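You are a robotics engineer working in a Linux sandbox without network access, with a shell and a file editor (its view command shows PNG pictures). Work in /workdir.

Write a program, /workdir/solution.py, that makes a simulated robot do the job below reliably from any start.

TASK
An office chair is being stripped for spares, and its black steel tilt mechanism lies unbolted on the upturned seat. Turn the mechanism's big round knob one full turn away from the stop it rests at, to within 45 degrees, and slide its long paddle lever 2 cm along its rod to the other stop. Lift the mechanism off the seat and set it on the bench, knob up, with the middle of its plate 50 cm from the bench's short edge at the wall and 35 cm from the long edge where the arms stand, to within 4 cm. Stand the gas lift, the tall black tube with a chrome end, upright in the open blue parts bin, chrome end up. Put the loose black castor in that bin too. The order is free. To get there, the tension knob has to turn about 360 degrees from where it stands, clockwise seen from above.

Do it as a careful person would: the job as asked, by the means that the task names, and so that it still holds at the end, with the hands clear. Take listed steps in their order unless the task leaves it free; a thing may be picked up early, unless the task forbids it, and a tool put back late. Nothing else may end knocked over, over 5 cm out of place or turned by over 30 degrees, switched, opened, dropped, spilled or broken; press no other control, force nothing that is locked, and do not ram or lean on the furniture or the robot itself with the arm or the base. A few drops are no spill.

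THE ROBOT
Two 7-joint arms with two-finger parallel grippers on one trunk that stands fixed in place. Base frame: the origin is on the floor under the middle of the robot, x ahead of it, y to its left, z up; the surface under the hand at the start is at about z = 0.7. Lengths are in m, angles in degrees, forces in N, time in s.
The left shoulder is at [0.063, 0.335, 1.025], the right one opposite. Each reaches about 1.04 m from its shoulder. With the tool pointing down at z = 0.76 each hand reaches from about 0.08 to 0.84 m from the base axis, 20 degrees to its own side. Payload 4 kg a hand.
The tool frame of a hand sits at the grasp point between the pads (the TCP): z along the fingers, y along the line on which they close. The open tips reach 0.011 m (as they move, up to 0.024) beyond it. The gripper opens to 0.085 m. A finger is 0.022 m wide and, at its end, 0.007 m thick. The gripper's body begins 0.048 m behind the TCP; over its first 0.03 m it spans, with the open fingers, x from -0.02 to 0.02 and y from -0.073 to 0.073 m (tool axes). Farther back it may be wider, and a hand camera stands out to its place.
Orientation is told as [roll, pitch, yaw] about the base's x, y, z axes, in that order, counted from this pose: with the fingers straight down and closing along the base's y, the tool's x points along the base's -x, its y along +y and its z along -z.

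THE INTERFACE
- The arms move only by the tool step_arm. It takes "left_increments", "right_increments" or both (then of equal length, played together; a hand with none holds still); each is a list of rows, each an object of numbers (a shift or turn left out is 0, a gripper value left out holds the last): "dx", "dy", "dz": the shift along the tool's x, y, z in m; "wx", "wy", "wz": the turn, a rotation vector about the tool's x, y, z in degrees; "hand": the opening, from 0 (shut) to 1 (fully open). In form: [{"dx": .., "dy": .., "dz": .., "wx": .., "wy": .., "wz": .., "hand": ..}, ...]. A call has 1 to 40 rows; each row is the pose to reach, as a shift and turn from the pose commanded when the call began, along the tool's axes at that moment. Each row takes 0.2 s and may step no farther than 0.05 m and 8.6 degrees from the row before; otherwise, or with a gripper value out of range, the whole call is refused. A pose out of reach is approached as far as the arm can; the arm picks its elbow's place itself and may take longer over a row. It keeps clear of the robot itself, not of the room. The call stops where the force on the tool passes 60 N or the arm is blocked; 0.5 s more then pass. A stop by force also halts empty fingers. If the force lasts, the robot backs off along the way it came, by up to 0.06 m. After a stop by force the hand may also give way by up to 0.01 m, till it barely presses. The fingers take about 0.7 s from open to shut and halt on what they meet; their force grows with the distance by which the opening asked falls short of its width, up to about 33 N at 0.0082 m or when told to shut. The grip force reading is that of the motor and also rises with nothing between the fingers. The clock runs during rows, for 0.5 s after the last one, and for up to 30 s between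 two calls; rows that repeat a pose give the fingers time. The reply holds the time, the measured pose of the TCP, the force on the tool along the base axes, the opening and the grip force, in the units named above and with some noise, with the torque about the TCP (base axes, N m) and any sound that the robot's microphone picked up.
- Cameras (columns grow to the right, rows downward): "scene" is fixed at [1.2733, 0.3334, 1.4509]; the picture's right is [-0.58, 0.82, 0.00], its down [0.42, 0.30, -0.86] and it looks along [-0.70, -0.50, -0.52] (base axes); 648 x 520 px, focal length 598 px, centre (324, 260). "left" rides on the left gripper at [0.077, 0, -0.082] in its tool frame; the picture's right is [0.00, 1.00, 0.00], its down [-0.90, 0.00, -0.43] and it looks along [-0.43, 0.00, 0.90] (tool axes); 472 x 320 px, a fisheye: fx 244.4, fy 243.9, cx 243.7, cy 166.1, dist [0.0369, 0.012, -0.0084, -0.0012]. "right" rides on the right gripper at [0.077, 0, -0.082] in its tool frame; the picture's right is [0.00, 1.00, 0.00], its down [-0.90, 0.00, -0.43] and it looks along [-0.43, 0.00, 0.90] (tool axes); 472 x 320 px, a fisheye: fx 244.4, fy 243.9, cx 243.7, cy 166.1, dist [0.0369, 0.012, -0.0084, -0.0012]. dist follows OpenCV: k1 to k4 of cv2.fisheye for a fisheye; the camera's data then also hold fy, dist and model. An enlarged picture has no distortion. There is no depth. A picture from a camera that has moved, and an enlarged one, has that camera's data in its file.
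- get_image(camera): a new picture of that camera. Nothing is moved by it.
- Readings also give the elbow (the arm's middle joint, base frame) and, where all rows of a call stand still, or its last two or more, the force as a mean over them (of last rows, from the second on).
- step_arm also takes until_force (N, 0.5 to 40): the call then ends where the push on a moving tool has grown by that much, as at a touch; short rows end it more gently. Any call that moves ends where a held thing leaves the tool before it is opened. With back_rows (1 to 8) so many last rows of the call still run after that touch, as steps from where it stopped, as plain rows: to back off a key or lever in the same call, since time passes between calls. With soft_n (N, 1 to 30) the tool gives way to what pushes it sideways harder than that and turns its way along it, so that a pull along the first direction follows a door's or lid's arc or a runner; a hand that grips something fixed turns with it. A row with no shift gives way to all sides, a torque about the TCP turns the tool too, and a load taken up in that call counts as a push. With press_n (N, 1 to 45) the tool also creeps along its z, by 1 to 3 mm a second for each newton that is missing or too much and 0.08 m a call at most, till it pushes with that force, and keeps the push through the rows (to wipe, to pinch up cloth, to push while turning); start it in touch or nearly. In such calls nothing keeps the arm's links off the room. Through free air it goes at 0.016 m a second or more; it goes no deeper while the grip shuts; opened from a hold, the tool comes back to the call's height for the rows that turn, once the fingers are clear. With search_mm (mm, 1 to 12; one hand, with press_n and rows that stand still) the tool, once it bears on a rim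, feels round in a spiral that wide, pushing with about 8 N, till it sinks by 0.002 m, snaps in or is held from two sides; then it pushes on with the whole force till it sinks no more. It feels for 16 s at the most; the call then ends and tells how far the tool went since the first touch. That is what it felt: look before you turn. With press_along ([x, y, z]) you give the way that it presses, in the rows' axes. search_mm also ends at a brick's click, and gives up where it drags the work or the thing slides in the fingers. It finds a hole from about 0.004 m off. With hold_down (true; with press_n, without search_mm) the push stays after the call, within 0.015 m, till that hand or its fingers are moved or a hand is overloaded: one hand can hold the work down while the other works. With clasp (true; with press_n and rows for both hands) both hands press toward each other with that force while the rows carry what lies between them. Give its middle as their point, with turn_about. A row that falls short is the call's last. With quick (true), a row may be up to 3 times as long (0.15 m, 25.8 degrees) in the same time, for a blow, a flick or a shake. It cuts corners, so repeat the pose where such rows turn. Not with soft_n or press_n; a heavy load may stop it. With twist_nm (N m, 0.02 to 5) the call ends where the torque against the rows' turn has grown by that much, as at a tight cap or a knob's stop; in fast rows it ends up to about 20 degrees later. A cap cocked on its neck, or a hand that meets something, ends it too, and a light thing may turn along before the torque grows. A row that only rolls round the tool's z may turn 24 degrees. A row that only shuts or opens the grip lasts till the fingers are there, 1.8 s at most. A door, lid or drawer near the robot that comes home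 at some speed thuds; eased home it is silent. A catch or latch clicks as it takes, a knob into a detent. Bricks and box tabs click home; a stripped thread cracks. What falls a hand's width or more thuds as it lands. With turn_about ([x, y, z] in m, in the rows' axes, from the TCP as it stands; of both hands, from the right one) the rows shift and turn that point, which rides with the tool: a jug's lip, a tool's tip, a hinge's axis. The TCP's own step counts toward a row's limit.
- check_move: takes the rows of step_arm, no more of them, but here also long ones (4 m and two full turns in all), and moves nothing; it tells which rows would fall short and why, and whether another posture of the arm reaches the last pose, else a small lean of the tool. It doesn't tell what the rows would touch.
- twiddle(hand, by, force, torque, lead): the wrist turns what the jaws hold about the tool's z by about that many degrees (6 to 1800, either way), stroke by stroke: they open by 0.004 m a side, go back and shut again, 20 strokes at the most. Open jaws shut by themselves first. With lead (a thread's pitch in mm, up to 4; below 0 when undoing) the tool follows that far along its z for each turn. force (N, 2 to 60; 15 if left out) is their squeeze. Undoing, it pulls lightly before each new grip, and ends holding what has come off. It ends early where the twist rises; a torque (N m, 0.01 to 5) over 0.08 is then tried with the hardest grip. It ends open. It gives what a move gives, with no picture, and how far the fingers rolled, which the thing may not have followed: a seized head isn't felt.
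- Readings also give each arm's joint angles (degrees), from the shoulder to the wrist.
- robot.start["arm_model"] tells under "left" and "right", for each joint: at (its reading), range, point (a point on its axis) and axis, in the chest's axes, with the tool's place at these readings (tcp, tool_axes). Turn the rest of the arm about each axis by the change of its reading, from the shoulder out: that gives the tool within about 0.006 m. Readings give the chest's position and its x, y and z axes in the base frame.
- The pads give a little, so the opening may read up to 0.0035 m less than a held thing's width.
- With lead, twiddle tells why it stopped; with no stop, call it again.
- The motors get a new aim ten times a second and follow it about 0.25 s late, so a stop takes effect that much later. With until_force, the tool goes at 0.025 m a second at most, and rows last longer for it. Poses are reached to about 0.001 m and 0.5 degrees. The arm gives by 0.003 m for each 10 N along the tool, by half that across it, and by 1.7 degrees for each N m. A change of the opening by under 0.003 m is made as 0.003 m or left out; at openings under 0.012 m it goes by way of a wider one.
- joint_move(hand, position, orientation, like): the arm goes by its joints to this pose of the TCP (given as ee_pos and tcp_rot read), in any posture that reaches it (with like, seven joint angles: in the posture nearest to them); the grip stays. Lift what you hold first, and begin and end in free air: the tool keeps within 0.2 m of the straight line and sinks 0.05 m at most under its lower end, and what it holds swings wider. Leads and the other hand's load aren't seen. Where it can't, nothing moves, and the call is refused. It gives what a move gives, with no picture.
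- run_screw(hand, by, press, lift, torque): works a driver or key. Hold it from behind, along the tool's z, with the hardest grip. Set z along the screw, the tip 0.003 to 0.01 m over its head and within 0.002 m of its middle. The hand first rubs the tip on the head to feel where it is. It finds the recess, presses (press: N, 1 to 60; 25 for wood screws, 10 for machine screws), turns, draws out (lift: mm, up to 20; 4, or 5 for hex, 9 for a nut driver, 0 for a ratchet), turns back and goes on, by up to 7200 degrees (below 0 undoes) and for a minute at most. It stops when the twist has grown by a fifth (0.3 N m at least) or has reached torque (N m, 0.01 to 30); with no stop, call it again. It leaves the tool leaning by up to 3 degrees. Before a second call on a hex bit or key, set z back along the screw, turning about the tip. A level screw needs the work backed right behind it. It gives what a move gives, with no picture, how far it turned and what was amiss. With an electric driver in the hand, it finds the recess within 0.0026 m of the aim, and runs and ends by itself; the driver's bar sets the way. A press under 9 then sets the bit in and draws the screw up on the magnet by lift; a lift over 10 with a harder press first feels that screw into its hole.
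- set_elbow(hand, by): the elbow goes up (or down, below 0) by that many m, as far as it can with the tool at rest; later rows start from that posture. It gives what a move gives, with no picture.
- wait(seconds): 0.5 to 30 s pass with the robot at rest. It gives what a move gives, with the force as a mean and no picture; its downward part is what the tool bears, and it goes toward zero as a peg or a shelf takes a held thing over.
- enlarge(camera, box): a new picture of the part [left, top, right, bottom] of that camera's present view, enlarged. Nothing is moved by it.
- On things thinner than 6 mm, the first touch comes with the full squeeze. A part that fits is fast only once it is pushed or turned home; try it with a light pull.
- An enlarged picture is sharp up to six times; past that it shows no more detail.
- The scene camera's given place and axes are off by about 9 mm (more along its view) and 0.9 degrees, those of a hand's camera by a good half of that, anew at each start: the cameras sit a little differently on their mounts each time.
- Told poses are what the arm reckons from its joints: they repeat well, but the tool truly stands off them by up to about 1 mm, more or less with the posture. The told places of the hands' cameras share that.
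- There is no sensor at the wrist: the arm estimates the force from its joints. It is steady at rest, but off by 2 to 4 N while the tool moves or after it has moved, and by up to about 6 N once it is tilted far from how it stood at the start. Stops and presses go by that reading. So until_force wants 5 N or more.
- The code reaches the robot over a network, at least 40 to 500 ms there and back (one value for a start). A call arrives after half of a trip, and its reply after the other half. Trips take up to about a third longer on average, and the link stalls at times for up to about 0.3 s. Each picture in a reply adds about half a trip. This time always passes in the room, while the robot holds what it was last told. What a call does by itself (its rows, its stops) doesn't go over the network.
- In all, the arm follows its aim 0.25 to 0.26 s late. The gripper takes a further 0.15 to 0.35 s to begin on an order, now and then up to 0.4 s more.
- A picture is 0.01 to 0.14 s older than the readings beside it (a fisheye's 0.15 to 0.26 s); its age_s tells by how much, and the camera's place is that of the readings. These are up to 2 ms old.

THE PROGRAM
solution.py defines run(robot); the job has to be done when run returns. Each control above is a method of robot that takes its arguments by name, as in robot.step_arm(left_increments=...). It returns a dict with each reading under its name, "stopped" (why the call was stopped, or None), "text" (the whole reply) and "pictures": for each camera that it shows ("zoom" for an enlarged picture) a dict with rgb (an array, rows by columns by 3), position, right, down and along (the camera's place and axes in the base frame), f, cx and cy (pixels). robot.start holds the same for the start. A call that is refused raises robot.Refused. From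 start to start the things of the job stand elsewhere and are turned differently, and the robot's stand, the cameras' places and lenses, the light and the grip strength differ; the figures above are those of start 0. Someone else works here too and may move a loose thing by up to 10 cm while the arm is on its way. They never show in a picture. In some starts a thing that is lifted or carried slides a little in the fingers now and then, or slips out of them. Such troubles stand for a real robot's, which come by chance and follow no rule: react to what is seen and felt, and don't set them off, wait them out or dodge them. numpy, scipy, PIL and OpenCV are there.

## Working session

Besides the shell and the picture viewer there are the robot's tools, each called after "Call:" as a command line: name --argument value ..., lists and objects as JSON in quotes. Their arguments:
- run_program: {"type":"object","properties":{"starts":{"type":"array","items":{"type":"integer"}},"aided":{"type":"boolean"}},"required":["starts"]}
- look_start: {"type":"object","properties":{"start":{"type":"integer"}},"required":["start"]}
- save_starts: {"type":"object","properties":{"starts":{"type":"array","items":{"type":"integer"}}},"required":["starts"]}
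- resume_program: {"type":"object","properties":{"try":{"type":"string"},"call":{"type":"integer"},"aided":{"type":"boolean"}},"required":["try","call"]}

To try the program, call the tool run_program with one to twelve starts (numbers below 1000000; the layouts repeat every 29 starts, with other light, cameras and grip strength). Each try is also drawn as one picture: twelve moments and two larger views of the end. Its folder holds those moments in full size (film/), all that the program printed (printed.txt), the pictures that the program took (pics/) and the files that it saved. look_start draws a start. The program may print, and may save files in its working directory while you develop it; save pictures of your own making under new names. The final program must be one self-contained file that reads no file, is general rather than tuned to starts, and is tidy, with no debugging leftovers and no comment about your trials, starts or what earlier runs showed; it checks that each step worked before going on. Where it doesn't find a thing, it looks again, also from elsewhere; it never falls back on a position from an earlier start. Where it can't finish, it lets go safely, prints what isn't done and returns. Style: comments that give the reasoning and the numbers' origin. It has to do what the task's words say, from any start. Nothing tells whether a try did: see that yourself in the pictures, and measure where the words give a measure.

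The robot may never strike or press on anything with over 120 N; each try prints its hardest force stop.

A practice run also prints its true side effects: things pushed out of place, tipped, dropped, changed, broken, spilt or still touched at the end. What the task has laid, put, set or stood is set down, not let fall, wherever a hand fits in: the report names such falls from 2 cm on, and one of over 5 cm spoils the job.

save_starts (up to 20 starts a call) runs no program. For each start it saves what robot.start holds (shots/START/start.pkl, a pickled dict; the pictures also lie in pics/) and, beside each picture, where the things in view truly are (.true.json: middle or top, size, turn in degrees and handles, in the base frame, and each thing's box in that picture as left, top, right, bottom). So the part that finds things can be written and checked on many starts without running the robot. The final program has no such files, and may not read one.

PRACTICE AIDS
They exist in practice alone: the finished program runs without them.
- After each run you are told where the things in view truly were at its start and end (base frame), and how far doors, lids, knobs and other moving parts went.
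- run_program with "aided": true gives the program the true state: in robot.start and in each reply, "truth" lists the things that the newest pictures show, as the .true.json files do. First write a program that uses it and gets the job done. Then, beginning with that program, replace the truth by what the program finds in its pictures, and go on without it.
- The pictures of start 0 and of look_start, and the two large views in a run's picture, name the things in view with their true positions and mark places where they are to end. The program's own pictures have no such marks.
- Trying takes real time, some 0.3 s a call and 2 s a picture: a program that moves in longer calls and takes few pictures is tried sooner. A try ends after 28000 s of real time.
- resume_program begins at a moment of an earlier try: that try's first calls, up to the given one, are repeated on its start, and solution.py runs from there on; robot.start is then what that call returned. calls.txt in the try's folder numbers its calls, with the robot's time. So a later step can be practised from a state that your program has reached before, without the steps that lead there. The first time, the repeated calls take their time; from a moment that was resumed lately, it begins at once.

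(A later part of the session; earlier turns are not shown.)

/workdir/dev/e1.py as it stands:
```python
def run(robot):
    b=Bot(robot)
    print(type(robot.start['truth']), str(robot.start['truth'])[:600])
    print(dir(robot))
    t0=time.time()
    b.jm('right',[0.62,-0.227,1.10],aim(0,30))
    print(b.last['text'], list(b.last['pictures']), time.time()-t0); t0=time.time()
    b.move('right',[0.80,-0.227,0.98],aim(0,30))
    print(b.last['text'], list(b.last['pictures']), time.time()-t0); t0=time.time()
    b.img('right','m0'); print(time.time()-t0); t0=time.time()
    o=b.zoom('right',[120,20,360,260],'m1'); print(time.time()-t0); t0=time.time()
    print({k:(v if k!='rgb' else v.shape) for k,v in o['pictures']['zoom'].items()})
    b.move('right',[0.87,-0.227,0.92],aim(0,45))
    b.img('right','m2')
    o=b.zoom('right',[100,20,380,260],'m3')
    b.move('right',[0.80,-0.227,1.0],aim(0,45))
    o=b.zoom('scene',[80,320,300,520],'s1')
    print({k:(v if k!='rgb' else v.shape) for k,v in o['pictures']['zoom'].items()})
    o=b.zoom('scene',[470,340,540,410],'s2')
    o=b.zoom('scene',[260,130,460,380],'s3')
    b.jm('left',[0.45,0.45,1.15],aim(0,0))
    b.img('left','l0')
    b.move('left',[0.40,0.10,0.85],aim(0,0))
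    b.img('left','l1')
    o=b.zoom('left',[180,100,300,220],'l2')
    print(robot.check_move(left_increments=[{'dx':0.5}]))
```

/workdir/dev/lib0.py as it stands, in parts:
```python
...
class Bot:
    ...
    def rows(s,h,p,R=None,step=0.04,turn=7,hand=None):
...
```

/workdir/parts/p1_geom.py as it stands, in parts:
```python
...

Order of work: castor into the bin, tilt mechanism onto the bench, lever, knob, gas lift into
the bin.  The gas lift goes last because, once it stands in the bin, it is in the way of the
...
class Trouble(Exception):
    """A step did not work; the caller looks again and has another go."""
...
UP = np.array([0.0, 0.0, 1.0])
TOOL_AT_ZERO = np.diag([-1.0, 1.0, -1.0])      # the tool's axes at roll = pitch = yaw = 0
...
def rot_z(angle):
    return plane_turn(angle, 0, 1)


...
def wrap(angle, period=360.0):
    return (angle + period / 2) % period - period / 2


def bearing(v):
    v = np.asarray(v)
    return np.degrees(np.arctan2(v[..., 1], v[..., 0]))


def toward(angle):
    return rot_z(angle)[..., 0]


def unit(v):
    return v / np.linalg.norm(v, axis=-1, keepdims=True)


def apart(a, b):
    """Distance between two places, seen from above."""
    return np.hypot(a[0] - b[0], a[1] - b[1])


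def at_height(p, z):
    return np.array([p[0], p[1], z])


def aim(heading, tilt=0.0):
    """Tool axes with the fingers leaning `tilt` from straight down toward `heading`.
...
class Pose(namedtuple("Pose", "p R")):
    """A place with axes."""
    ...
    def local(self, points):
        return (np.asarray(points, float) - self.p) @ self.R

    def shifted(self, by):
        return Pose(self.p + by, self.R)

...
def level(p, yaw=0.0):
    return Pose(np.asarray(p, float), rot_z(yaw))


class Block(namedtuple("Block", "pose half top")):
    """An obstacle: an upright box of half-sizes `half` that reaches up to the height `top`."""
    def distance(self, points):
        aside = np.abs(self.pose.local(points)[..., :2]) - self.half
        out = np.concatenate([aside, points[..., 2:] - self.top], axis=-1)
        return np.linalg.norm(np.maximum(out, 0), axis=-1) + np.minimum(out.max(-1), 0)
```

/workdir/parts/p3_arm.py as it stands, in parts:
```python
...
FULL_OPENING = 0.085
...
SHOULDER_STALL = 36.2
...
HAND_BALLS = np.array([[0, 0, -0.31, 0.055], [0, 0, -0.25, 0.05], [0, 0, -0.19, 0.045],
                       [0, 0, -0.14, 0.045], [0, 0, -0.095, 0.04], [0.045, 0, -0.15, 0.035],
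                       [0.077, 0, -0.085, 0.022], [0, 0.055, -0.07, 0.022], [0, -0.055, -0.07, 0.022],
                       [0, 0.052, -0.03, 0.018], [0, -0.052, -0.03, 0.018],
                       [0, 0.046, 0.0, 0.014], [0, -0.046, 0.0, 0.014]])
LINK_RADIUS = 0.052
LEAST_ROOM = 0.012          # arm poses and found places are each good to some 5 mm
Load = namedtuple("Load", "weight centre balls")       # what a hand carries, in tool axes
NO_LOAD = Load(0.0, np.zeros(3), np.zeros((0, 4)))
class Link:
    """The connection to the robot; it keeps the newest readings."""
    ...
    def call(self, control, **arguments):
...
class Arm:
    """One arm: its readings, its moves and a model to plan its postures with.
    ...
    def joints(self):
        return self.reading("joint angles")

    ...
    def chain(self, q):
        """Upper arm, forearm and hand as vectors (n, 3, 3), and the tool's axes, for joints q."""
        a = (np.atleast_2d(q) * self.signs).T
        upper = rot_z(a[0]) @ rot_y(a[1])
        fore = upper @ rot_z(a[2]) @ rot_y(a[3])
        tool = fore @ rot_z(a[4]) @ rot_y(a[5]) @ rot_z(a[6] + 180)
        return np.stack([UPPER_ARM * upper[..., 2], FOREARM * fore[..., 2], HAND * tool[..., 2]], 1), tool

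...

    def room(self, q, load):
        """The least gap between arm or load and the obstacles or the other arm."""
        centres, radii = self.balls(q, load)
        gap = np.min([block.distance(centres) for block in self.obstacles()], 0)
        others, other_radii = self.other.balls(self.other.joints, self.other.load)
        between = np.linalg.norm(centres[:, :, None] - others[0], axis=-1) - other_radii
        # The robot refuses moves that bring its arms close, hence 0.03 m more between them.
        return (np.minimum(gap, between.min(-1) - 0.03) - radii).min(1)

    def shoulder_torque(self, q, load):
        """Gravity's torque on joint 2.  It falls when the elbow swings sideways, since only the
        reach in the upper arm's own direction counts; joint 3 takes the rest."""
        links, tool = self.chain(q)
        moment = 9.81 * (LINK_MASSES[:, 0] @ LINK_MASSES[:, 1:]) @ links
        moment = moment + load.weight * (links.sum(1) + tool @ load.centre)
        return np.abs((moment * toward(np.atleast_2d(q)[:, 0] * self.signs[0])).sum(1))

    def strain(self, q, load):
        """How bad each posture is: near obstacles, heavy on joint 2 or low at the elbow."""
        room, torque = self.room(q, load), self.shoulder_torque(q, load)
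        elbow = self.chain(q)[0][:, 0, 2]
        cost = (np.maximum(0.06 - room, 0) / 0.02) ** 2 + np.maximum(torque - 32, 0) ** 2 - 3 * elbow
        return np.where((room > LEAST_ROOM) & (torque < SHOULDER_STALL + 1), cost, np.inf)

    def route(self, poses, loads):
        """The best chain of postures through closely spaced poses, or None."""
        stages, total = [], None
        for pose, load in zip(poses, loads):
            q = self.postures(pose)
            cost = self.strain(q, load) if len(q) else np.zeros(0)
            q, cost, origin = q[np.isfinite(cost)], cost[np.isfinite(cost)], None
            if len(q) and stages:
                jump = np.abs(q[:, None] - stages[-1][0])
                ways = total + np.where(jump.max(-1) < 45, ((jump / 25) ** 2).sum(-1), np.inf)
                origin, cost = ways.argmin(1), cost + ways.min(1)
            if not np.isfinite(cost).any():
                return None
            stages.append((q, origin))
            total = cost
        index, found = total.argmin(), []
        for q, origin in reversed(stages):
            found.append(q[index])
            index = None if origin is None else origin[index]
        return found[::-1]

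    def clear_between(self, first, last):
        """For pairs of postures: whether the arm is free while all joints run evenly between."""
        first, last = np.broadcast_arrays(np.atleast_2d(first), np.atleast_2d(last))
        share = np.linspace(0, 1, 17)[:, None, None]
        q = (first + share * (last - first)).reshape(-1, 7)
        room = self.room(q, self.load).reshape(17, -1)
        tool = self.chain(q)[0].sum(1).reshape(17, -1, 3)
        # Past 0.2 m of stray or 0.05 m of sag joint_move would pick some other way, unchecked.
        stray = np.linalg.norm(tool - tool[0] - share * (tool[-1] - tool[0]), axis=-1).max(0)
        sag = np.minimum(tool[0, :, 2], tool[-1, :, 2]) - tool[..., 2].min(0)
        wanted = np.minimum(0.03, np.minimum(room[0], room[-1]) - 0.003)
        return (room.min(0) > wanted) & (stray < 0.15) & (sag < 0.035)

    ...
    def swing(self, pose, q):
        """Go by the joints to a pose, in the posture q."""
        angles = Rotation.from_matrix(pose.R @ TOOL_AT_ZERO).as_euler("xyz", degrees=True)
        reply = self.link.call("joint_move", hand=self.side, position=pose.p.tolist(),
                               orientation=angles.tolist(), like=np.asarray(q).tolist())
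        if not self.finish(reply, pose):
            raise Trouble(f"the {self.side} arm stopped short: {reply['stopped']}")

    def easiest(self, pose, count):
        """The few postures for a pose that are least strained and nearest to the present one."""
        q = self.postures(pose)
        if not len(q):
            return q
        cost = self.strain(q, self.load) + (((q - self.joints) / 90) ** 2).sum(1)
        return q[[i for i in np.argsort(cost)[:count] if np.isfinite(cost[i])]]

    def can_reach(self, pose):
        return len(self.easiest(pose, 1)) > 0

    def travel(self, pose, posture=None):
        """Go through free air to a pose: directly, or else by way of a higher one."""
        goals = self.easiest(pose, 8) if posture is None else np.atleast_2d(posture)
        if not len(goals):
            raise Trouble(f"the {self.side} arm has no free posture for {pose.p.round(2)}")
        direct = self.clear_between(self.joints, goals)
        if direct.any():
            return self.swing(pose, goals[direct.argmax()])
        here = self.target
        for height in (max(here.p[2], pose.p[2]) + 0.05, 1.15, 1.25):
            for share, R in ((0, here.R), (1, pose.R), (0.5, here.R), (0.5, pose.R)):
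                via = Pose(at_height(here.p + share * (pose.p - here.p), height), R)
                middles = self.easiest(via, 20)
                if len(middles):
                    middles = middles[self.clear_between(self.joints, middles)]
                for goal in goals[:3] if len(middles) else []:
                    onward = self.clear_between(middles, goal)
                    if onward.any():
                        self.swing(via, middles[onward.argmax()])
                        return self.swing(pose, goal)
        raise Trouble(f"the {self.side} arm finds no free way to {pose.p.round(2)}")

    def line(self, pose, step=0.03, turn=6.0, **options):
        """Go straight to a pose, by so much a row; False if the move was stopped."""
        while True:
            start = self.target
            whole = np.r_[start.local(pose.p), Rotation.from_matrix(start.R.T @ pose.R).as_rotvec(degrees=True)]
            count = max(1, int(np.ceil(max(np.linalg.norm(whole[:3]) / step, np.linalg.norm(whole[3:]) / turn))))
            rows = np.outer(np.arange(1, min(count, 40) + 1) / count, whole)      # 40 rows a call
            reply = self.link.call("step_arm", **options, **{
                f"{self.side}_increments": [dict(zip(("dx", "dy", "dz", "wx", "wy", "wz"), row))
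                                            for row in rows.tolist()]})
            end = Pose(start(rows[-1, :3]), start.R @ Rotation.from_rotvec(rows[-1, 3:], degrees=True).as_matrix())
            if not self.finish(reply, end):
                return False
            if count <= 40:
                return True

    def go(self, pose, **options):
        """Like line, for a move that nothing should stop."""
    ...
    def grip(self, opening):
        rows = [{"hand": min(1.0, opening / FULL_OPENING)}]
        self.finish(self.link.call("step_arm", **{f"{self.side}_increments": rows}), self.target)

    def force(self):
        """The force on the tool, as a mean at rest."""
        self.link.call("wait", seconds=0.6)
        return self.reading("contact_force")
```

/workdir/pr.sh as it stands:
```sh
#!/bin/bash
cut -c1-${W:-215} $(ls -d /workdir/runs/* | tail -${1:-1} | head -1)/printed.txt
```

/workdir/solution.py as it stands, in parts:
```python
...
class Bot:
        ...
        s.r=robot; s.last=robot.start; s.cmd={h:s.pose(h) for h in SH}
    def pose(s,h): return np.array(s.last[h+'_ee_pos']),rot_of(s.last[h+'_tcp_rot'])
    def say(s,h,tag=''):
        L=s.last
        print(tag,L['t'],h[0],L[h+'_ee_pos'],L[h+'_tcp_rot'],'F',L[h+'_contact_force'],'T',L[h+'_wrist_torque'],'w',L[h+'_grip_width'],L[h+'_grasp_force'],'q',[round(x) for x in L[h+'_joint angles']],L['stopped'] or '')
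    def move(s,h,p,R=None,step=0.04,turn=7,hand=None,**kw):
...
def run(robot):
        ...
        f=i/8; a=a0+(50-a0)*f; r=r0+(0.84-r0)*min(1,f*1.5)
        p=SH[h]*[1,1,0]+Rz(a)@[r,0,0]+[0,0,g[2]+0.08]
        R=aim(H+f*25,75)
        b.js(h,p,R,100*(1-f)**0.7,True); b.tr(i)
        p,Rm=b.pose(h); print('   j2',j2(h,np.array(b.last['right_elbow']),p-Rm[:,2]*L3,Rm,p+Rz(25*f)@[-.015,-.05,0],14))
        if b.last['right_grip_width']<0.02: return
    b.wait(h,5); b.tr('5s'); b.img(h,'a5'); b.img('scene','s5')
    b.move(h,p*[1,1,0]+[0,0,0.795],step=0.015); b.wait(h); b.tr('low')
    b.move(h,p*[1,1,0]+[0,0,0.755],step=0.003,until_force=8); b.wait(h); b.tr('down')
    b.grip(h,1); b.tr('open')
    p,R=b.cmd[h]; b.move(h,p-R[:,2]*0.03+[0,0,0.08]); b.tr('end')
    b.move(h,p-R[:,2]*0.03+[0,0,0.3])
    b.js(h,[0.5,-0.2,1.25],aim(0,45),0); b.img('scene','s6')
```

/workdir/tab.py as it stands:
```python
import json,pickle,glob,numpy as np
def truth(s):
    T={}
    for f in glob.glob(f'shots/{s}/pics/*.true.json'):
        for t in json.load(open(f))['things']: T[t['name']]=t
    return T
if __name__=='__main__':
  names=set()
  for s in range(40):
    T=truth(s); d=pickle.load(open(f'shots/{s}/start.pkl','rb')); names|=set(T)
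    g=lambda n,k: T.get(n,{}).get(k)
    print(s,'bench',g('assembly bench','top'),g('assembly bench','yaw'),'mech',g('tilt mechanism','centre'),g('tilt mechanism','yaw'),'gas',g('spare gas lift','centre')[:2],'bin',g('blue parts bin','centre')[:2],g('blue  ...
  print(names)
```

```bash
cd /workdir
cat > parts/p2_parts.py <<'E'


# ------------------------------------------------------------------------------- the parts

BENCH = 0.70                # height of the bench top

# Each part has its own axes, with the origin under its middle and z up.
#   balls:  x, y, z, radius; they cover what may hit something while the part is carried
#   blocks: x, y, half x, half y, top; they cover it where it stands
Part = namedtuple("Part", "name weight centre balls blocks")

# The mechanism's y points from its socket to its knob; its lever sticks out toward -x.
KNOB = np.array([0.0, 0.055, 0.064])
PADDLE = np.array([-0.232, -0.045, 0.02])
LEVER_TRAVEL = 0.02
MECHANISM = Part(
    "tilt mechanism", 14.0, np.array([-0.015, 0.005, 0.018]),
    np.array([[x, y, 0.0, 0.012] for x in (-0.08, 0, 0.08) for y in (-0.113, -0.04, 0.04, 0.113)]
             + [[x, y, 0.02, 0.02] for x, y in ((-0.13, -0.02), (-0.18, -0.025), (-0.22, -0.04), (-0.26, -0.053))]),
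    [(0, 0, 0.087, 0.12, 0.004), (0, 0, 0.04, 0.09, 0.035), (0, 0.055, 0.028, 0.028, 0.085),
     (0, -0.037, 0.018, 0.018, 0.066), (-0.16, -0.04, 0.125, 0.03, 0.028)])

# The bin's x points to its low front.
BIN_FLOOR = 0.005
BIN = Part("bin", 0.0, np.zeros(3), np.zeros((0, 4)),
           [(0, 0.072, 0.1175, 0.003, 0.125), (0, -0.072, 0.1175, 0.003, 0.125),
            (-0.1135, 0, 0.004, 0.075, 0.125), (0.107, 0, 0.01, 0.075, 0.068)])

# The castor lies on the side of a wheel, with the axle on z and the stem along x.
CASTOR_TOP = 0.054
CASTOR = Part("castor", 1.0, np.array([0.005, 0.0, 0.027]),
              np.array([[0, 0, 0.027, 0.029], [0.03, -0.02, 0.027, 0.01], [0.05, -0.02, 0.027, 0.007]]),
              [(0, 0, 0.027, 0.027, CASTOR_TOP), (0.04, -0.02, 0.017, 0.008, 0.036)])

GAS_LIFT_TOP = 0.345
GAS_LIFT = Part("gas lift", 10.0, np.array([0.0, 0.0, 0.15]),
                np.array([[0, 0, z, 0.025] for z in np.linspace(0.015, 0.215, 6)]),
                [(0, 0, 0.024, 0.024, 0.23), (0, 0, 0.013, 0.013, 0.35)])


def blocks_of(part, pose):
    return [Block(level(pose([x, y, 0]), pose.yaw), np.array([half_x, half_y]), pose.p[2] + top)
            for x, y, half_x, half_y, top in part.blocks]
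E
python3 - <<'E'
import re
s=open('/workdir/parts/p1_geom.py').read()
s=s.replace('''    def shifted(self, by):''','''    def then(self, other):
        """The pose that is `other` in this one's axes."""
        return Pose(self(other.p), self.R @ other.R)

    def inverse(self):
        return Pose(-self.p @ self.R, self.R.T)

    def shifted(self, by):''')
open('/workdir/parts/p1_geom.py','w').write(s)
s=open('/workdir/parts/p3_arm.py').read()
old=s[s.index('    def route(self, poses, loads):'):s.index('    def clear_between(')]
new='''    def route(self, poses, loads, first=None):
        """The best chain of postures through closely spaced poses, or None.

        With `first`, the chain leads on from that posture.
        """
        stages = [] if first is None else [(first[None], None)]
        total = np.zeros(1)
        for pose, load in zip(poses, loads):
            q = self.postures(pose)
            cost = self.strain(q, load)
            q, cost, origin = q[np.isfinite(cost)], cost[np.isfinite(cost)], None
            if len(q) and stages:
                jump = np.abs(q[:, None] - stages[-1][0])
                ways = total + np.where(jump.max(-1) < 45, ((jump / 25) ** 2).sum(-1), np.inf)
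                origin, cost = ways.argmin(1), cost + ways.min(1)
            if not np.isfinite(cost).any():
                return None
            stages.append((q, origin))
            total = cost
        index, found = total.argmin(), []
        for q, origin in reversed(stages):
            found.append(q[index])
            index = None if origin is None else origin[index]
        return found[::-1][-len(poses):]

'''
s=s.replace(old,new)
s=s.replace('''        """How bad each posture is: near obstacles, heavy on joint 2 or low at the elbow."""
''','''        """How bad each posture is: near obstacles, heavy on joint 2 or low at the elbow."""
        if not len(q):
            return np.zeros(0)
''')
s=s.replace('''    def route(self, poses''','''    def least_strain(self, pose, load):
        return self.strain(self.postures(pose), load).min(initial=np.inf)

    def route(self, poses''')
s=s.replace('''    def easiest(self, pose, count):''','''    def follow(self, poses, postures):
        """Go along a route in as few swings as keep the tool within 0.008 m and 3 degrees of it."""
        done = -1
        while done < len(poses) - 1:
            here, reach = (self.joints if done < 0 else postures[done]), done + 1
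            for last in range(done + 2, len(poses)):
                q = here + np.linspace(0, 1, 41)[:, None] * (postures[last] - here)
                links, tool = self.chain(q)
                wanted_links, wanted_tool = self.chain(np.array(postures[done + 1:last]))
                miss = np.linalg.norm(links.sum(1)[:, None] - wanted_links.sum(1), axis=-1) / 0.008
                lean = np.linalg.norm(tool[:, None] - wanted_tool, axis=-2).max(-1) / np.radians(3)
                worst = self.shoulder_torque(np.array([here, *postures[done + 1:last + 1]]), self.load).max()
                if (np.maximum(miss, lean).min(0).max() > 1 or self.room(q[4:], self.load).min() < LEAST_ROOM
                        or self.shoulder_torque(q, self.load).max() > max(worst, SHOULDER_STALL - 2)):
                    break
                reach = last
            self.swing(poses[reach], postures[reach])
            done = reach

    def easiest(self, pose, count):''')
s=s.replace('''        q = self.postures(pose)
        if not len(q):
            return q
        cost = self.strain''','''        q = self.postures(pose)
        cost = self.strain''')
s=s.replace('''    def can_reach(self, pose):
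        return len(self.easiest(pose, 1)) > 0

''','')
open('/workdir/parts/p3_arm.py','w').write(s)
E
cat > parts/p5_job.py <<'E'


# ------------------------------------------------------------------------------- the job

FROM_WALL_EDGE, FROM_ARMS_EDGE = 0.50, 0.35
HOVER = 0.09                # from here the camera sees the part and the fingers are clear of it
LANDING = 0.03              # the last stretch down is made by feel
FLOOR_TOP = 3.0             # a height for blocks that nothing may pass over

# The robot's own stand: the beam that carries the arms and the post on it.
STAND = [Block(level([0, 0, 0]), np.array([0.18, 0.46]), 0.745),
         Block(level([-0.035, 0, 0]), np.array([0.03, 0.03]), FLOOR_TOP)]

# hold: the tool's pose in the part's axes; width: what the jaws then read; cost: how unwelcome.
Grasp = namedtuple("Grasp", "hold width cost")
Plan = namedtuple("Plan", "arm grasp posture place")


def hover_over(tool):
    """Up and back from a grasp, so that the open fingers leave the part cleanly."""
    return tool.shifted(HOVER * unit(UP - tool.R[:, 2]))


def as_load(part, hold, bulk=True):
    balls = np.c_[hold.local(part.balls[:, :3]), part.balls[:, 3]] if bulk else NO_LOAD.balls
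    return Load(part.weight, hold.local(part.centre), balls)


def moved(a, b, symmetric=False):
    """Whether two sightings differ by more than a grasp or a set-down forgives."""
    return apart(a.p, b.p) > 0.012 or (not symmetric and abs(wrap(a.yaw - b.yaw)) > 8)


class Job:
    def __init__(self, robot):
        self.link = Link(robot)
        self.eyes = Eyes(self.link)
        self.arms = [Arm(self.link, side, self.obstacles) for side in ("left", "right")]
        self.left, self.right = self.arms
        self.left.other, self.right.other = self.right, self.left
        self.fixed = STAND + [Block(level([0, 0, 0]), np.array([2.0, 2.0]), BENCH)]
        self.where = {}             # part's name -> its pose when last seen
        self.in_hand = None         # the part being worked on is no obstacle
        self.goal = None
        self.knob_turned = 0.0

    # -- knowing the bench

    def obstacles(self):
        return self.fixed + [block for part in (MECHANISM, BIN, CASTOR, GAS_LIFT)
                             if part.name in self.where and part is not self.in_hand
                             for block in blocks_of(part, self.where[part.name])]

    def at(self, part):
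        if part.name not in self.where:
            raise Trouble(f"the {part.name} is nowhere to be seen")
        return self.where[part.name]

    def park(self, arm):
        """Hand high above the bench in front of its shoulder, the camera looking over the work."""
        pose = Pose(np.array([0.36, 0.85 * arm.shoulder[1], BENCH + 0.52]), TOOL_AT_ZERO)
        if np.linalg.norm(arm.target.p - pose.p) > 0.005:
            arm.travel(pose)

    def survey(self):
        for arm in self.arms:
            self.park(arm)
        self.where.update(self.eyes.survey(self.where))
        if self.goal is None:
            corner, seat = self.eyes.bench()
            self.goal = corner([FROM_ARMS_EDGE, -FROM_WALL_EDGE, 0])
            self.fixed += [seat, Block(level(corner([0, 1.0, 0]), corner.yaw), np.array([2.0, 1.0]), FLOOR_TOP)]

    def look_again(self, arm, part):
        """Find a part anew with a hand's camera; True if it is no longer where it was."""
        before = self.at(part)
        found = self.eyes.close_look(arm.side, part, before)
        if found is None:
            raise Trouble(f"the {part.name} is not where it was")
        self.where[part.name] = found
        return moved(before, found, symmetric=part is GAS_LIFT)

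    def in_bin(self, part):
        return (np.abs(self.at(BIN).local(self.at(part).p)[:2]) < [0.11, 0.07]).all()

    def gap(self, balls, pose):
        """The least gap between balls, given in a pose's axes, and what stands on the bench."""
        centres = pose(balls[:, :3])
        return min((block.distance(centres) - balls[:, 3]).min() for block in self.obstacles() if block.top > BENCH)

    # -- carrying

    def carry_route(self, arm, part, hold, start, place, first=None):
        """Tool poses and postures that take a part from `start` to just above `place`.

        The way runs up, round the shoulder and down, as low as it can: the lower, the less harm
        is done if the part slips.  Without `first`, the way in from the hover comes before it.
        """
        load, weight = as_load(part, hold), as_load(part, hold, bulk=False)
        ends = [pose.p - arm.shoulder for pose in (start, place)]
        reach, angle = np.hypot(*np.array(ends).T[:2]), bearing(np.array(ends))
        sweep = angle[1] - angle[0]
        turn = sweep + wrap(place.yaw - start.yaw - sweep)
        steps = int(max(apart(start.p, place.p) / 0.035, abs(turn) / 10)) + 1
        lowest = max(start.p[2] + (first is None) * 0.03, place.p[2] + LANDING)

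        def column(pose, z0, z1):
            count = int(np.ceil(abs(z1 - z0) / 0.035))
            return [level(at_height(pose.p, z), pose.yaw) for z in np.linspace(z0, z1, count + 1)[1:]]

        for height in lowest + np.arange(0, 0.16, 0.025):
            rise, fall = column(start, start.p[2], height), column(place, height, place.p[2] + LANDING)
            across = [level(at_height(arm.shoulder + np.interp(s, [0, 1], reach) * toward(angle[0] + s * sweep),
                                      height), start.yaw + s * turn) for s in np.linspace(0, 1, steps + 1)[1:]]
            # 0.012 m lower, for what the part may sag or slide in the fingers.
            if min(self.gap(part.balls, pose.shifted(-0.012 * UP)) for pose in across) < LEAST_ROOM:
                continue
            poses = [pose.then(hold) for pose in rise + across + fall + [place]]
            loads = [weight] * len(rise) + [load] * len(across) + [weight] * (len(fall) + 1)
            if first is None:
                taken = start.then(hold)
                way_in = [Pose(p, taken.R) for p in np.linspace(hover_over(taken).p, taken.p, 4)]
                poses, loads = way_in + poses, [NO_LOAD] * len(way_in) + loads
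            postures = arm.route(poses, loads, first)
            if postures is not None:
                return poses[:-1], postures[:-1]
        return None

    def ranked_places(self, arm, part, hold, places):
        """The places (cost, pose) at which this hold works, best first, with the arm's strain added."""
        weight = as_load(part, hold, bulk=False)
        rated = [(cost + arm.least_strain(place.then(hold), weight), place) for cost, place in places(hold)]
        return sorted((pair for pair in rated if np.isfinite(pair[0])), key=lambda pair: pair[0])

    def plan(self, part, grasps, places):
        """The arm, grasp and first posture with which a part is best brought to one of its places."""
        start, options = level(self.at(part).p, self.at(part).yaw), []
        picks = [(grasp.cost + arm.least_strain(start.then(grasp.hold), as_load(part, grasp.hold, bulk=False)),
                  arm, grasp) for arm in self.arms for grasp in grasps]
        for cost, arm, grasp in sorted(picks, key=lambda pick: pick[0])[:12]:
            if np.isfinite(cost):
                options += [(cost + more, arm, grasp, place)
                            for more, place in self.ranked_places(arm, part, grasp.hold, places)[:12]]
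        for _, arm, grasp, place in sorted(options, key=lambda option: option[0])[:80]:
            route = self.carry_route(arm, part, grasp.hold, start, place)
            if route:
                return Plan(arm, grasp, route[1][0], place)
        raise Trouble(f"no arm can carry the {part.name} from where it is")

    def approach(self, part, choose):
        """Bring a hand over a part, following it if someone moves it meanwhile.

        `choose` gives the Plan for the part as it is known; the last one is returned.
        """
        for _ in range(4):
            self.in_hand = part
            plan = choose()
            self.in_hand = None
            self.park(plan.arm.other)
            plan.arm.travel(hover_over(self.tool_on(part, plan.grasp)), plan.posture)
            if not self.look_again(plan.arm, part):
                return plan
        raise Trouble(f"the {part.name} does not stay put")

    def tool_on(self, part, grasp):
        return level(self.at(part).p, self.at(part).yaw).then(grasp.hold)

    def take(self, arm, part, grasp):
        """From the hover, close the jaws on a part and check by their opening that it is between."""
        self.in_hand = part
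        tool = self.tool_on(part, grasp)
        arm.go(hover_over(tool))
        arm.go(tool, step=0.015)
        arm.grip(0.0)
        self.check_hold(arm, part, grasp)

    def check_hold(self, arm, part, grasp):
        if abs(arm.opening - grasp.width) > 0.008:
            raise Trouble(f"the {part.name} is not in the jaws (they read {arm.opening:.3f} m)")

    def let_go(self, arm):
        """Open and back away, first by a little only so that the fingers touch nothing beside."""
        arm.load = NO_LOAD
        arm.grip(arm.opening + 0.016)
        arm.go(hover_over(arm.target), step=0.02)
        arm.grip(FULL_OPENING)
        self.in_hand = None

    def set_down(self, arm, part):
        """Lower until the support bears the part's whole weight and a little more."""
        start = arm.target
        if arm.line(start.shifted(-(LANDING + 0.02) * UP), step=0.003, until_force=part.weight + 6):
            raise Trouble(f"the {part.name} met nothing to stand on")

    def transfer(self, part, grasps, places, landmark=None):
        """Pick a part up and set it down at one of `places`, which may depend on a `landmark`."""
        arm, grasp, _, _ = self.approach(part, lambda: self.plan(part, grasps, places))
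        self.take(arm, part, grasp)
        arm.load = as_load(part, grasp.hold)
        for _ in range(4):
            here = arm.target.then(grasp.hold.inverse())
            routes = (self.carry_route(arm, part, grasp.hold, here, place, arm.joints)
                      for _, place in self.ranked_places(arm, part, grasp.hold, places)[:40])
            route = next(filter(None, routes), None)
            if route is None:
                raise Trouble(f"there is no free way for the {part.name}")
            arm.follow(*route)
            self.check_hold(arm, part, grasp)
            if landmark is None or not self.look_again(arm, landmark):
                break
        self.set_down(arm, part)
        self.where[part.name] = arm.pose.then(grasp.hold.inverse())
        self.let_go(arm)

    # -- the steps

    def places_in_bin(self, part, yaws, end):
        """Places on the bin's floor toward one end (+1: the front), where part and hand have room."""
        def places(hold):
            bin_pose, hand = self.at(BIN), np.c_[hold(HAND_BALLS[:, :3]), HAND_BALLS[:, 3]]
            rated = []
            for yaw in yaws:
                spots = [level(bin_pose([x, y, BIN_FLOOR]), bin_pose.yaw + yaw)
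                         for x in np.linspace(-0.06, 0.06, 9) for y in (-0.012, 0, 0.012)]
                gaps = np.array([self.gap(np.vstack([part.balls, hand]), spot) for spot in spots])
                costs = (np.maximum(0.035 - gaps, 0) / 0.005) ** 2 - 40 * end * bin_pose.local([s.p for s in spots])[:, 0]
                rated.append((costs.min(), spots[costs.argmin()]))
            return rated
        return places

    def bin_castor(self):
        if self.in_bin(CASTOR):
            return
        # The fingers take the upper wheel only, best across the side that its hood leaves free.
        grasps = [Grasp(Pose(np.array([0, 0, CASTOR_TOP]), aim(heading, 10)), 0.054, abs(wrap(heading, 180)) / 10)
                  for heading in range(0, 360, 30)]
        self.transfer(CASTOR, grasps, self.places_in_bin(CASTOR, range(0, 360, 20), 1), BIN)

    def bin_gas_lift(self):
        if self.in_bin(GAS_LIFT):
            return
        # From the side, under the chrome end's top: the palm stays off the valve's button there.
        grasps = [Grasp(Pose(np.array([0, 0, GAS_LIFT_TOP - below]), aim(heading, tilt)), 0.027, cost)
                  for heading in range(0, 360, 20) for tilt, below, cost in ((55, 0.06, 0), (25, 0.03, 3))]
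        self.transfer(GAS_LIFT, grasps, self.places_in_bin(GAS_LIFT, range(0, 360, 20), -1), BIN)

    def places_for_mechanism(self, hold):
        """The goal, or else a stop on the way to it from which the other arm can go on."""
        rated = []
        for short in (0.0, 0.08, 0.14, 0.2):
            spot = self.goal + short * unit(at_height(self.right.shoulder - self.goal, 0))
            for yaw in range(-30, 76, 15):
                place = level(spot, yaw)
                gap = self.gap(MECHANISM.balls, place)
                if gap > 0.025 and apart(spot, self.at(MECHANISM).p) > 0.025:
                    rated.append(((short > 0) * 10 + 20 * short + (max(0.07 - gap, 0) / 0.02) ** 2, place))
        return rated

    def move_mechanism(self):
        # The jaws take the knob along a line that passes (nearly) over the centre of mass, 17
        # degrees off the plate's long axis; otherwise the plate swings down about that line.
        grasps = [Grasp(Pose(KNOB, aim(heading + side, tilt)), 0.057, abs(heading + 17) / 2 + tilt / 50)
                  for heading in (-17, -10) for side in (0, 180) for tilt in (0, 30, 55, 75)]
        for _ in range(3):
            if apart(self.at(MECHANISM).p, self.goal) < 0.025:
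                return
            self.transfer(MECHANISM, grasps, self.places_for_mechanism)
            self.survey()

    def reach(self, part, grasps, arms):
        """The Plan for the easiest of some grasps, for work on a part where it stands."""
        options = []
        for arm in arms:
            for grasp in grasps:
                tool = self.tool_on(part, grasp)
                poses = [Pose(p, tool.R) for p in np.linspace(hover_over(tool).p, tool.p, 4)]
                postures = arm.route(poses, [NO_LOAD] * len(poses))
                if postures is not None:
                    cost = (grasp.cost + arm.strain(postures[-1][None], NO_LOAD)[0]
                            + (((postures[0] - arm.joints) / 90) ** 2).sum())
                    options.append((cost, Plan(arm, grasp, postures[0], None)))
        if not options:
            raise Trouble(f"no hand can get at the {part.name}")
        return min(options, key=lambda option: option[0])[1]

    def slide_lever(self):
        if self.eyes.slide > LEVER_TRAVEL - 0.003:
            return
        spot = at_height(PADDLE - [self.eyes.slide, 0, 0], 0.03)
        grasps = [Grasp(Pose(spot, aim(heading, 0)), 0.03, 0) for heading in (17, 197)]
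        arm, grasp, _, _ = self.approach(MECHANISM, lambda: self.reach(MECHANISM, grasps, self.arms))
        self.take(arm, MECHANISM, grasp)
        pull = -self.at(MECHANISM).R[:, 0] * [1, 1, 0]
        for _ in range(7):
            arm.line(arm.target.shifted(0.004 * pull), step=0.002)
            arm.force()
            self.eyes.close_look(arm.side, MECHANISM, self.at(MECHANISM), quiet=True)
        self.let_go(arm)

    def turn_knob(self):
        if self.knob_turned > 345:
            return
        grasps = [Grasp(Pose(KNOB + [0, 0, 0.008], aim(heading, 0)), 0.057, 0) for heading in range(0, 360, 30)]
        plan = self.approach(MECHANISM, lambda: self.reach(MECHANISM, grasps, [self.left]))
        arm = plan.arm
        self.take(arm, MECHANISM, plan.grasp)
        while self.knob_turned < 345:
            start = arm.target
            q7 = arm.joints[6] * arm.signs[6]
            stroke = min(360 - self.knob_turned, 160 - q7, 170)
            if stroke > 5:
                arm.go(Pose(start.p, rot_z(-stroke) @ start.R), turn=10)
                self.knob_turned += stroke
                self.eyes.close_look(arm.side, MECHANISM, self.at(MECHANISM), quiet=True)
            if self.knob_turned < 345:
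                arm.grip(FULL_OPENING)
                arm.go(Pose(start.p, rot_z(170) @ arm.target.R), turn=20)
                arm.grip(0.0)
        self.let_go(arm)

    def recover(self):
        for arm in self.arms:
            arm.target = arm.pose
            if arm.opening < FULL_OPENING - 0.004 or arm.load is not NO_LOAD:
                if arm.load is not NO_LOAD and arm.opening > 0.01:
                    arm.line(arm.target.shifted(-0.2 * UP), step=0.005, until_force=arm.load.weight + 6)
                self.let_go(arm)
        self.in_hand = None


def run(robot):
    job = Job(robot)
    for step in (job.bin_castor, job.move_mechanism, job.slide_lever, job.turn_knob, job.bin_gas_lift):
        for _ in range(3):
            try:
                print("STEP", step.__name__)
                job.survey()
                step()
                break
            except Trouble as trouble:
                print(f"{step.__name__}: {trouble}")
                job.recover()
    job.survey()
E
cat > dev/truth_eyes.py <<'E'


import pickle, time
np.set_printoptions(precision=3, suppress=True, linewidth=220)
TRUTH = {}
def truth_pose(part):
    T = TRUTH
    if part is MECHANISM:
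        t = T['tilt mechanism']; return level(np.array(t['centre']) - [0, 0, 0.033], t['yaw'] + 90)
    if part is BIN:
        t = T['blue parts bin']; return level(at_height(t['centre'], BENCH), bearing(np.array(t['handles'][0]) - t['centre']))
    if part is GAS_LIFT:
        t = T['spare gas lift']
        if t['tilt'] > 10: return None
        return level(at_height(t['centre'], t['foot_top_z'][0]), 0)
    if part is CASTOR:
        t = T['spare castor']; c = np.array(t['centre'])
        yaw = t['yaw'] - 90
        return level(at_height(c - 0.032 * toward(yaw) + 0.003 * toward(yaw + 90), c[2] - 0.027), yaw)
def brief():
    out = []
    for n, k in (('tilt mechanism', 'mech'), ('tension knob', 'knob'), ('tilt lock lever', 'lever'), ('blue parts bin', 'bin'), ('spare gas lift', 'gas'), ('spare castor', 'cas'), ('spare castor wheel', 'wheel')):
        t = TRUTH.get(n)
        if t: out.append((k, (t['now'],) if 'now' in t else tuple(t['centre']) + (t.get('yaw'), t.get('tilt'))))
    return dict(out)
_call = Link.call
_last = {}
def logged(self, control, **a):
    try:
        r = _call(self, control, **a)
    except Trouble as e:
        print('   REFUSED', control, e); raise
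    for t in r.get('truth') or []: TRUTH[t['name']] = t
    L = self.readings; self.n = getattr(self, 'n', 0) + 1
    if control not in ('get_image', 'enlarge'):
        hs = [a['hand']] if 'hand' in a else [h for h in ('left', 'right') if h + '_increments' in a] or [getattr(self, 'h', 'left')]
        h = self.h = hs[0]
        print(f"  {self.n:3d} {L['t']:6.1f} {control[:5]} {h[0]}", L[h + '_ee_pos'], [round(x) for x in L[h + '_tcp_rot']], 'F', L[h + '_contact_force'], 'T', L[h + '_wrist_torque'], 'w', L[h + '_grip_width'], 'q', [round(x) for x in L[h + '_joint angles']], (L['stopped'] or '')[:110])
    b = brief()
    ch = {k: v for k, v in b.items() if k not in _last or np.abs((np.array(v, float) - np.array(_last[k], float)) / ([0.002] * 3 + [1.5, 1.5] if len(v) > 1 else [0.0005 if k == 'lever' else 1])).max() > 1}
    if ch:
        print('        truth', ch); _last.update(ch)
    return r
Link.call = logged
E
cat > dev/fake_eyes.py <<'E'


def project(pic, P):
    d = np.asarray(P, float) - pic['position']
    x, y, z = d @ pic['right'], d @ pic['down'], d @ pic['along']
    r = np.hypot(x, y) + 1e-12; t = np.arctan2(r, z); k = pic['dist']; t2 = t * t
    s = t * (1 + t2 * (k[0] + t2 * (k[1] + t2 * (k[2] + t2 * k[3])))) / r
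    return np.stack([pic['cx'] + pic['f'] * x * s, pic['cy'] + pic['fy'] * y * s], -1)
class Eyes:
    def __init__(s, link):
        s.link = link; s.k = 0
        for t in link.readings.get('truth', []): TRUTH[t['name']] = t
    @property
    def slide(s): return TRUTH['tilt lock lever']['now']
    def keep(s, tag, pic):
        s.k += 1
        pickle.dump(dict(pic=pic, truth=dict(TRUTH), readings={k: v for k, v in s.link.readings.items() if k not in ('pictures', 'truth')}), open(f'p{s.k:03d}_{tag}.pkl', 'wb'))
    def wide(s, side, tag):
        pic = s.link.call('get_image', camera=side)['pictures'][side]; s.keep(f'{tag}_{side}', pic); return pic
    def zoom(s, side, pic, part, tag):
        pose = truth_pose(part)
        if pose is None: return
        pts = np.array([[x + a * hx, y + b * hy, c * top] for x, y, hx, hy, top in part.blocks for a in (-1, 1) for b in (-1, 1) for c in (0, 1)])
        uv = project(pic, pose(pts)); lo, hi = uv.min(0), uv.max(0); c = (lo + hi) / 2; h = max((hi - lo).max() / 2 + 10, 40)
        box = [int(v) for v in np.clip(np.r_[c - h, c + h], 0, [472, 320, 472, 320])]
        if min(box[2] - box[0], box[3] - box[1]) > 30:
            s.keep(f'{tag}_{side}_{part.name[:3]}Z', s.link.call('enlarge', camera=side, box=box)['pictures']['zoom'])
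    def survey(s, where):
        s.link.call('wait', seconds=0.5)
        for side in ('left', 'right'):
            pic = s.wide(side, 'sv')
            if not where:
                for part in ((CASTOR, BIN) if side == 'left' else (MECHANISM, GAS_LIFT)): s.zoom(side, pic, part, 'sv')
        return {p.name: truth_pose(p) for p in (MECHANISM, BIN, CASTOR, GAS_LIFT) if truth_pose(p) is not None}
    def bench(s):
        c = np.array(TRUTH['assembly bench']['top'])
        return level(c + [-0.39, 0.65, 0]), Block(level(c + [0.244, -0.391, 0], -62), np.array([0.234, 0.218]), 0.76)
    def close_look(s, side, part, before, quiet=False):
        if quiet:
            s.link.call('get_image', camera=side); return
        s.link.call('wait', seconds=0.5)
        pic = s.wide(side, 'cl_' + part.name[:3]); s.zoom(side, pic, part, 'cl')
        return truth_pose(part)
E
cat > build.sh <<'E'
#!/bin/bash
cd /workdir
case $1 in
truth) cat parts/p1_geom.py parts/p2_parts.py parts/p3_arm.py dev/truth_eyes.py dev/fake_eyes.py parts/p5_job.py > solution.py;;
watch) cat parts/p1_geom.py parts/p2_parts.py parts/p3_arm.py parts/p4_eyes.py parts/p5_job.py dev/truth_eyes.py dev/watch.py > solution.py;;
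final) cat parts/p1_geom.py parts/p2_parts.py parts/p3_arm.py parts/p4_eyes.py parts/p5_job.py > solution.py;;
esac
python3 -m py_compile solution.py
E
chmod +x build.sh; ./build.sh truth
cat > dev/mock.py <<'E'
"""Kinematic mock of the robot, for testing the planner offline."""
import sys,pickle,time,numpy as np
sys.path.insert(0,'/workdir')
import solution as S
from tab import truth
from scipy.spatial.transform import Rotation as Rot
class Refused(Exception): pass
class Robot:
    Refused=Refused
    def __init__(s,n):
        s.start=pickle.load(open(f'/workdir/shots/{n}/start.pkl','rb')); s.r=dict(s.start); s.r['t']=0
        S.TRUTH.clear(); S.TRUTH.update(truth(n)); s.job=None; s.held=None
    def arm(s,h): return s.job.left if h=='left' else s.job.right
    def put(s,h,pose,q):
        s.r[h+'_ee_pos']=pose.p.round(4).tolist(); s.r[h+'_tcp_rot']=Rot.from_matrix(pose.R@S.TOOL_AT_ZERO).as_euler('xyz',degrees=True).tolist(); s.r[h+'_joint angles']=list(q)
        if s.held and s.held[0]==h: s.W[s.held[1].name]=pose.then(s.held[2])
    def out(s,st=None): s.r['stopped']=st; return dict(s.r)
    def wait(s,seconds): s.r['t']+=seconds; return s.out()
    def joint_move(s,hand,position,orientation,like):
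        s.r['t']+=max(1.7,np.abs(np.array(like)-s.r[hand+'_joint angles']).max()/27)
        s.put(hand,S.Pose(np.array(position),Rot.from_euler('xyz',orientation,degrees=True).as_matrix()@S.TOOL_AT_ZERO),like); return s.out()
    def step_arm(s,**k):
        h='left' if 'left_increments' in k else 'right'; a=s.arm(h); rows=k[h+'_increments']; r=rows[-1]; s.r['t']+=.5+.2*len(rows)
        if 'hand' in r:
            if r['hand']==0:
                p=s.job.in_hand; loc=s.W[p.name].local(a.target.p)
                w={'castor':.054,'gas lift':.027}.get(p.name,.057 if loc[0]>-.1 else .03); s.r[h+'_grip_width']=w
                s.held=(h,p,a.target.inverse().then(s.W[p.name]))
            else: s.r[h+'_grip_width']=r['hand']*.085; s.held=None
            return s.out()
        t=a.target; pose=S.Pose(t([r['dx'],r['dy'],r['dz']]),t.R@Rot.from_rotvec([r['wx'],r['wy'],r['wz']],degrees=True).as_matrix()); st=None
        if 'until_force' in k and s.held and a.load is not S.NO_LOAD:
            z=pose.then(s.held[2]).p[2]; pose=pose.shifted([0,0,(0.70 if s.held[1] is S.MECHANISM else 0.705)-z]); st='touch'
        if s.held and a.load is S.NO_LOAD: s.held=None
        q=a.postures(pose)
        if not len(q): return s.out('out of reach')
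        s.put(h,pose,q[np.abs(q-a.joints).sum(1).argmin()]); return s.out(st)
def go(n,quiet=True):
    R=Robot(n); tp=S.truth_pose
    R.W={p.name:tp(p) for p in (S.MECHANISM,S.BIN,S.CASTOR,S.GAS_LIFT)}
    class E(S.Eyes):
        slide=0
        def survey(s,w): return dict(R.W)
        def close_look(s,side,part,before,quiet=False): return R.W[part.name]
    old=S.Eyes; S.Eyes=E
    if quiet: S.Link.call=S._call
    job=S.Job(R); R.job=job; S.Eyes=old
    ap=job.approach
    def ap2(part,choose):
        p=ap(part,choose); t=job.tool_on(part,p.grasp)
        print('   ',part.name,p.arm.side,'head %.0f tilt %.0f'%(S.bearing(t.R[:,0]),np.degrees(np.arccos(np.clip(-t.R[2,2],-1,1)))),'place',None if p.place is None else (p.place.p.round(3),round(p.place.yaw)),end=' '); return p
    job.approach=ap2
    for a in job.arms:
        def fol(poses,post,a=a,f=a.follow):
            q=np.array(post); t0=R.r['t']; f(poses,post)
            print('| zmax %.3f torque %.1f room %.3f t %.0f'%(max(p.p[2] for p in poses),a.shoulder_torque(q,a.load).max(),a.room(q,S.NO_LOAD).min(),R.r['t']-t0),end='')
        a.follow=fol
    t0=time.time(); print('START',n)
    for step in (job.bin_castor,job.move_mechanism,job.slide_lever,job.turn_knob,job.bin_gas_lift):
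        t1=time.time()
        try: job.survey(); step()
        except S.Trouble as e: print('  TROUBLE',step.__name__,e); job.recover()
        print(' cpu %.1f'%(time.time()-t1))
    print('   sim t %.0f'%R.r['t'])
if __name__=='__main__':
    for n in sys.argv[1:]: go(int(n),quiet=len(sys.argv)>2)
E
python3 dev/mock.py 0 2 2>&1 | tail -40
```

```text
START 0
  TROUBLE bin_castor no arm can carry the castor from where it is
 cpu 3.5
  TROUBLE move_mechanism the right arm finds no free way to [ 0.82 -0.16  0.89]
 cpu 0.6
    tilt mechanism right head 17 tilt 0 place None  cpu 0.1
  TROUBLE turn_knob no hand can get at the tilt mechanism
 cpu 0.0
    gas lift right head -60 tilt 55 place (array([ 0.421, -0.149,  0.705]), 126) | zmax 1.145 torque 10.5 room 0.183 t 16 cpu 3.4
   sim t 71
START 2
  TROUBLE bin_castor no arm can carry the castor from where it is
 cpu 3.4
    tilt mechanism right head -17 tilt 75 place (array([0.648, 0.35 , 0.7  ]), 60) | zmax 0.873 torque 36.7 room 0.028 t 14  TROUBLE move_mechanism the right arm finds no free way to [ 0.36 -0.28  1.22]
 cpu 0.9
  TROUBLE slide_lever the right arm finds no free way to [ 0.36 -0.28  1.22]
 cpu 0.2
  TROUBLE turn_knob the right arm finds no free way to [ 0.36 -0.28  1.22]
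 cpu 0.2
  TROUBLE bin_gas_lift the right arm finds no free way to [ 0.36 -0.28  1.22]
 cpu 0.2
   sim t 43
```

```bash
cd /workdir; python3 - <<'E'
s=open('/workdir/parts/p3_arm.py').read()
old=s[s.index('    def travel(self'):s.index('    def line(self')]
new='''    def travel(self, pose, posture=None):
        """Go through free air to a pose: directly, or else by way of one or two other postures."""
        goals = self.easiest(pose, 8) if posture is None else np.atleast_2d(posture)
        if not len(goals):
            raise Trouble(f"the {self.side} arm has no free posture for {pose.p.round(2)}")
        direct = self.clear_between(self.joints, goals)
        if direct.any():
            return self.swing(pose, goals[direct.argmax()])
        for q in self.detour(self.joints, goals[0]):
            links, tool = self.chain(q)
            self.swing(Pose(self.shoulder + links[0].sum(0), tool[0]), q)
        return self.swing(pose, goals[0])

    def detour(self, first, last):
        """Postures, drawn at random round the direct way, through which the way is free."""
        dice = np.random.default_rng(0)

        def length(a, b):
            return np.linalg.norm((a - b) * [2, 2, 1.5, 1.5, 1, 1, 0.5], axis=-1)

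        for spread in (12, 25, 40):
            q = first + dice.random((700, 1)) * (last - first) + dice.normal(0, spread, (700, 7))
            q = q[((q > self.limits[:, 0]) & (q < self.limits[:, 1])).all(1)]
            q = q[self.room(q, self.load) > 0.045]
            q = q[np.argsort(length(first, q) + length(q, last))[:150]]
            if not len(q):
                continue
            out, home = self.clear_between(first, q), self.clear_between(q, last)
            if (out & home).any():
                return [q[(out & home).argmax()]]
            pairs = np.array([(a, b) for a in q[out][:15] for b in q[home][:15]])
            if len(pairs):
                free = pairs[self.clear_between(pairs[:, 0], pairs[:, 1])]
                if len(free):
                    return free[(length(first, free[:, 0]) + length(*free.swapaxes(0, 1))
                                 + length(free[:, 1], last)).argmin()]
        raise Trouble(f"the {self.side} arm finds no free way")

'''
s=s.replace(old,new)
old=s[s.index('    def room(self'):s.index('    def shoulder_torque')]
new='''    def room(self, q, load):
        """The least gap between arm or load and the obstacles, the other arm or its own upper part."""
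        centres, radii = self.balls(q, load)
        gap = np.min([block.distance(centres) for block in self.obstacles()], 0)
        others, other_radii = self.other.balls(self.other.joints, self.other.load)
        between = distance.cdist(centres.reshape(-1, 3), others[0]) - other_radii
        # The robot refuses moves that bring its own parts close, hence 0.03 m more between them.
        gap = np.minimum(gap, between.min(1).reshape(gap.shape) - 0.03)
        column = Block(level(self.shoulder), np.zeros(2), self.shoulder[2]).distance(centres[:, 10:])
        upper = np.linalg.norm(centres[:, 10:] - centres[:, 2:3], axis=-1)
        gap[:, 10:] = np.minimum(gap[:, 10:], np.minimum(column, upper) - LINK_RADIUS - 0.03)
        return (gap - radii).min(1)

'''
s=s.replace(old,new)
open('/workdir/parts/p3_arm.py','w').write(s)
s=open('/workdir/parts/p1_geom.py').read()
s=s.replace("from scipy.spatial.transform","from scipy.spatial import distance\nfrom scipy.spatial.transform")
open('/workdir/parts/p1_geom.py','w').write(s)
E
./build.sh truth; python3 - <<'E'
import sys; sys.path.insert(0,'dev')
from mock import *
R=Robot(0); job=S.Job(R); R.job=job
job.where={p.name:S.truth_pose(p) for p in (S.MECHANISM,S.BIN,S.CASTOR,S.GAS_LIFT)}
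job.in_hand=S.CASTOR
hold=S.Pose(np.array([0,0,S.CASTOR_TOP]),S.aim(0,10))
pl=job.places_in_bin(S.CASTOR,range(0,360,20),1)
for c,p in pl(hold): print(round(c,1),job.at(S.BIN).local(p.p),round(p.yaw-job.at(S.BIN).yaw), job.gap(S.CASTOR.balls,p), job.gap(np.c_[hold(S.HAND_BALLS[:,:3]),S.HAND_BALLS[:,3]],p), job.left.least_strain(p.then(hold),S.NO_LOAD))
E
```

```text
71.1 [0.045 0.    0.005] 0 -0.005000000000000026 -0.0076953405111246116 inf
74.5 [0.03  0.    0.005] 20 0.006174966094191257 -0.008516812492541099 inf
45.4 [0.03  0.012 0.005] 40 0.008842025650320308 0.0008701886542480178 inf
25.1 [0.03  0.012 0.005] 60 0.016698729810778017 0.009350374774795979 inf
23.8 [ 0.015 -0.     0.005] 80 0.016232575902728197 0.010317151255228793 inf
25.8 [ 0.015 -0.     0.005] 100 0.00928664879605097 0.010317151255228793 inf
26.5 [0.03  0.    0.005] 120 0.00869872981077801 0.009112033084005263 inf
44.8 [0.045 0.012 0.005] 140 0.00253973065329345 0.0008701886542480386 inf
73.3 [ 0.06  -0.     0.005] 160 0.008000000000000004 -0.008516812492541105 inf
70.5 [ 0.06  -0.     0.005] 180 0.008000000000000004 -0.007695340511124636 inf
73.3 [ 0.06  -0.     0.005] 200 0.008000000000000004 -0.008516812492541125 inf
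44.8 [ 0.045 -0.012  0.005] 220 0.02300000000000001 0.0008701886542480455 inf
25.1 [ 0.03  -0.012  0.005] 240 0.016698729810778072 0.009350374774795979 inf
23.8 [ 0.015 -0.     0.005] 260 0.016232575902728197 0.0103171512552288 inf
25.8 [ 0.015 -0.     0.005] 280 0.009286648796050973 0.010317151255228793 inf
26.5 [0.03  0.    0.005] 300 0.008698729810778082 0.0091120330840052 inf
44.8 [ 0.045 -0.012  0.005] 320 0.002539730653293478 0.0008701886542480386 inf
73.9 [0.045 0.    0.005] 340 0.0048557718272179634 -0.008516812492541123 inf
```

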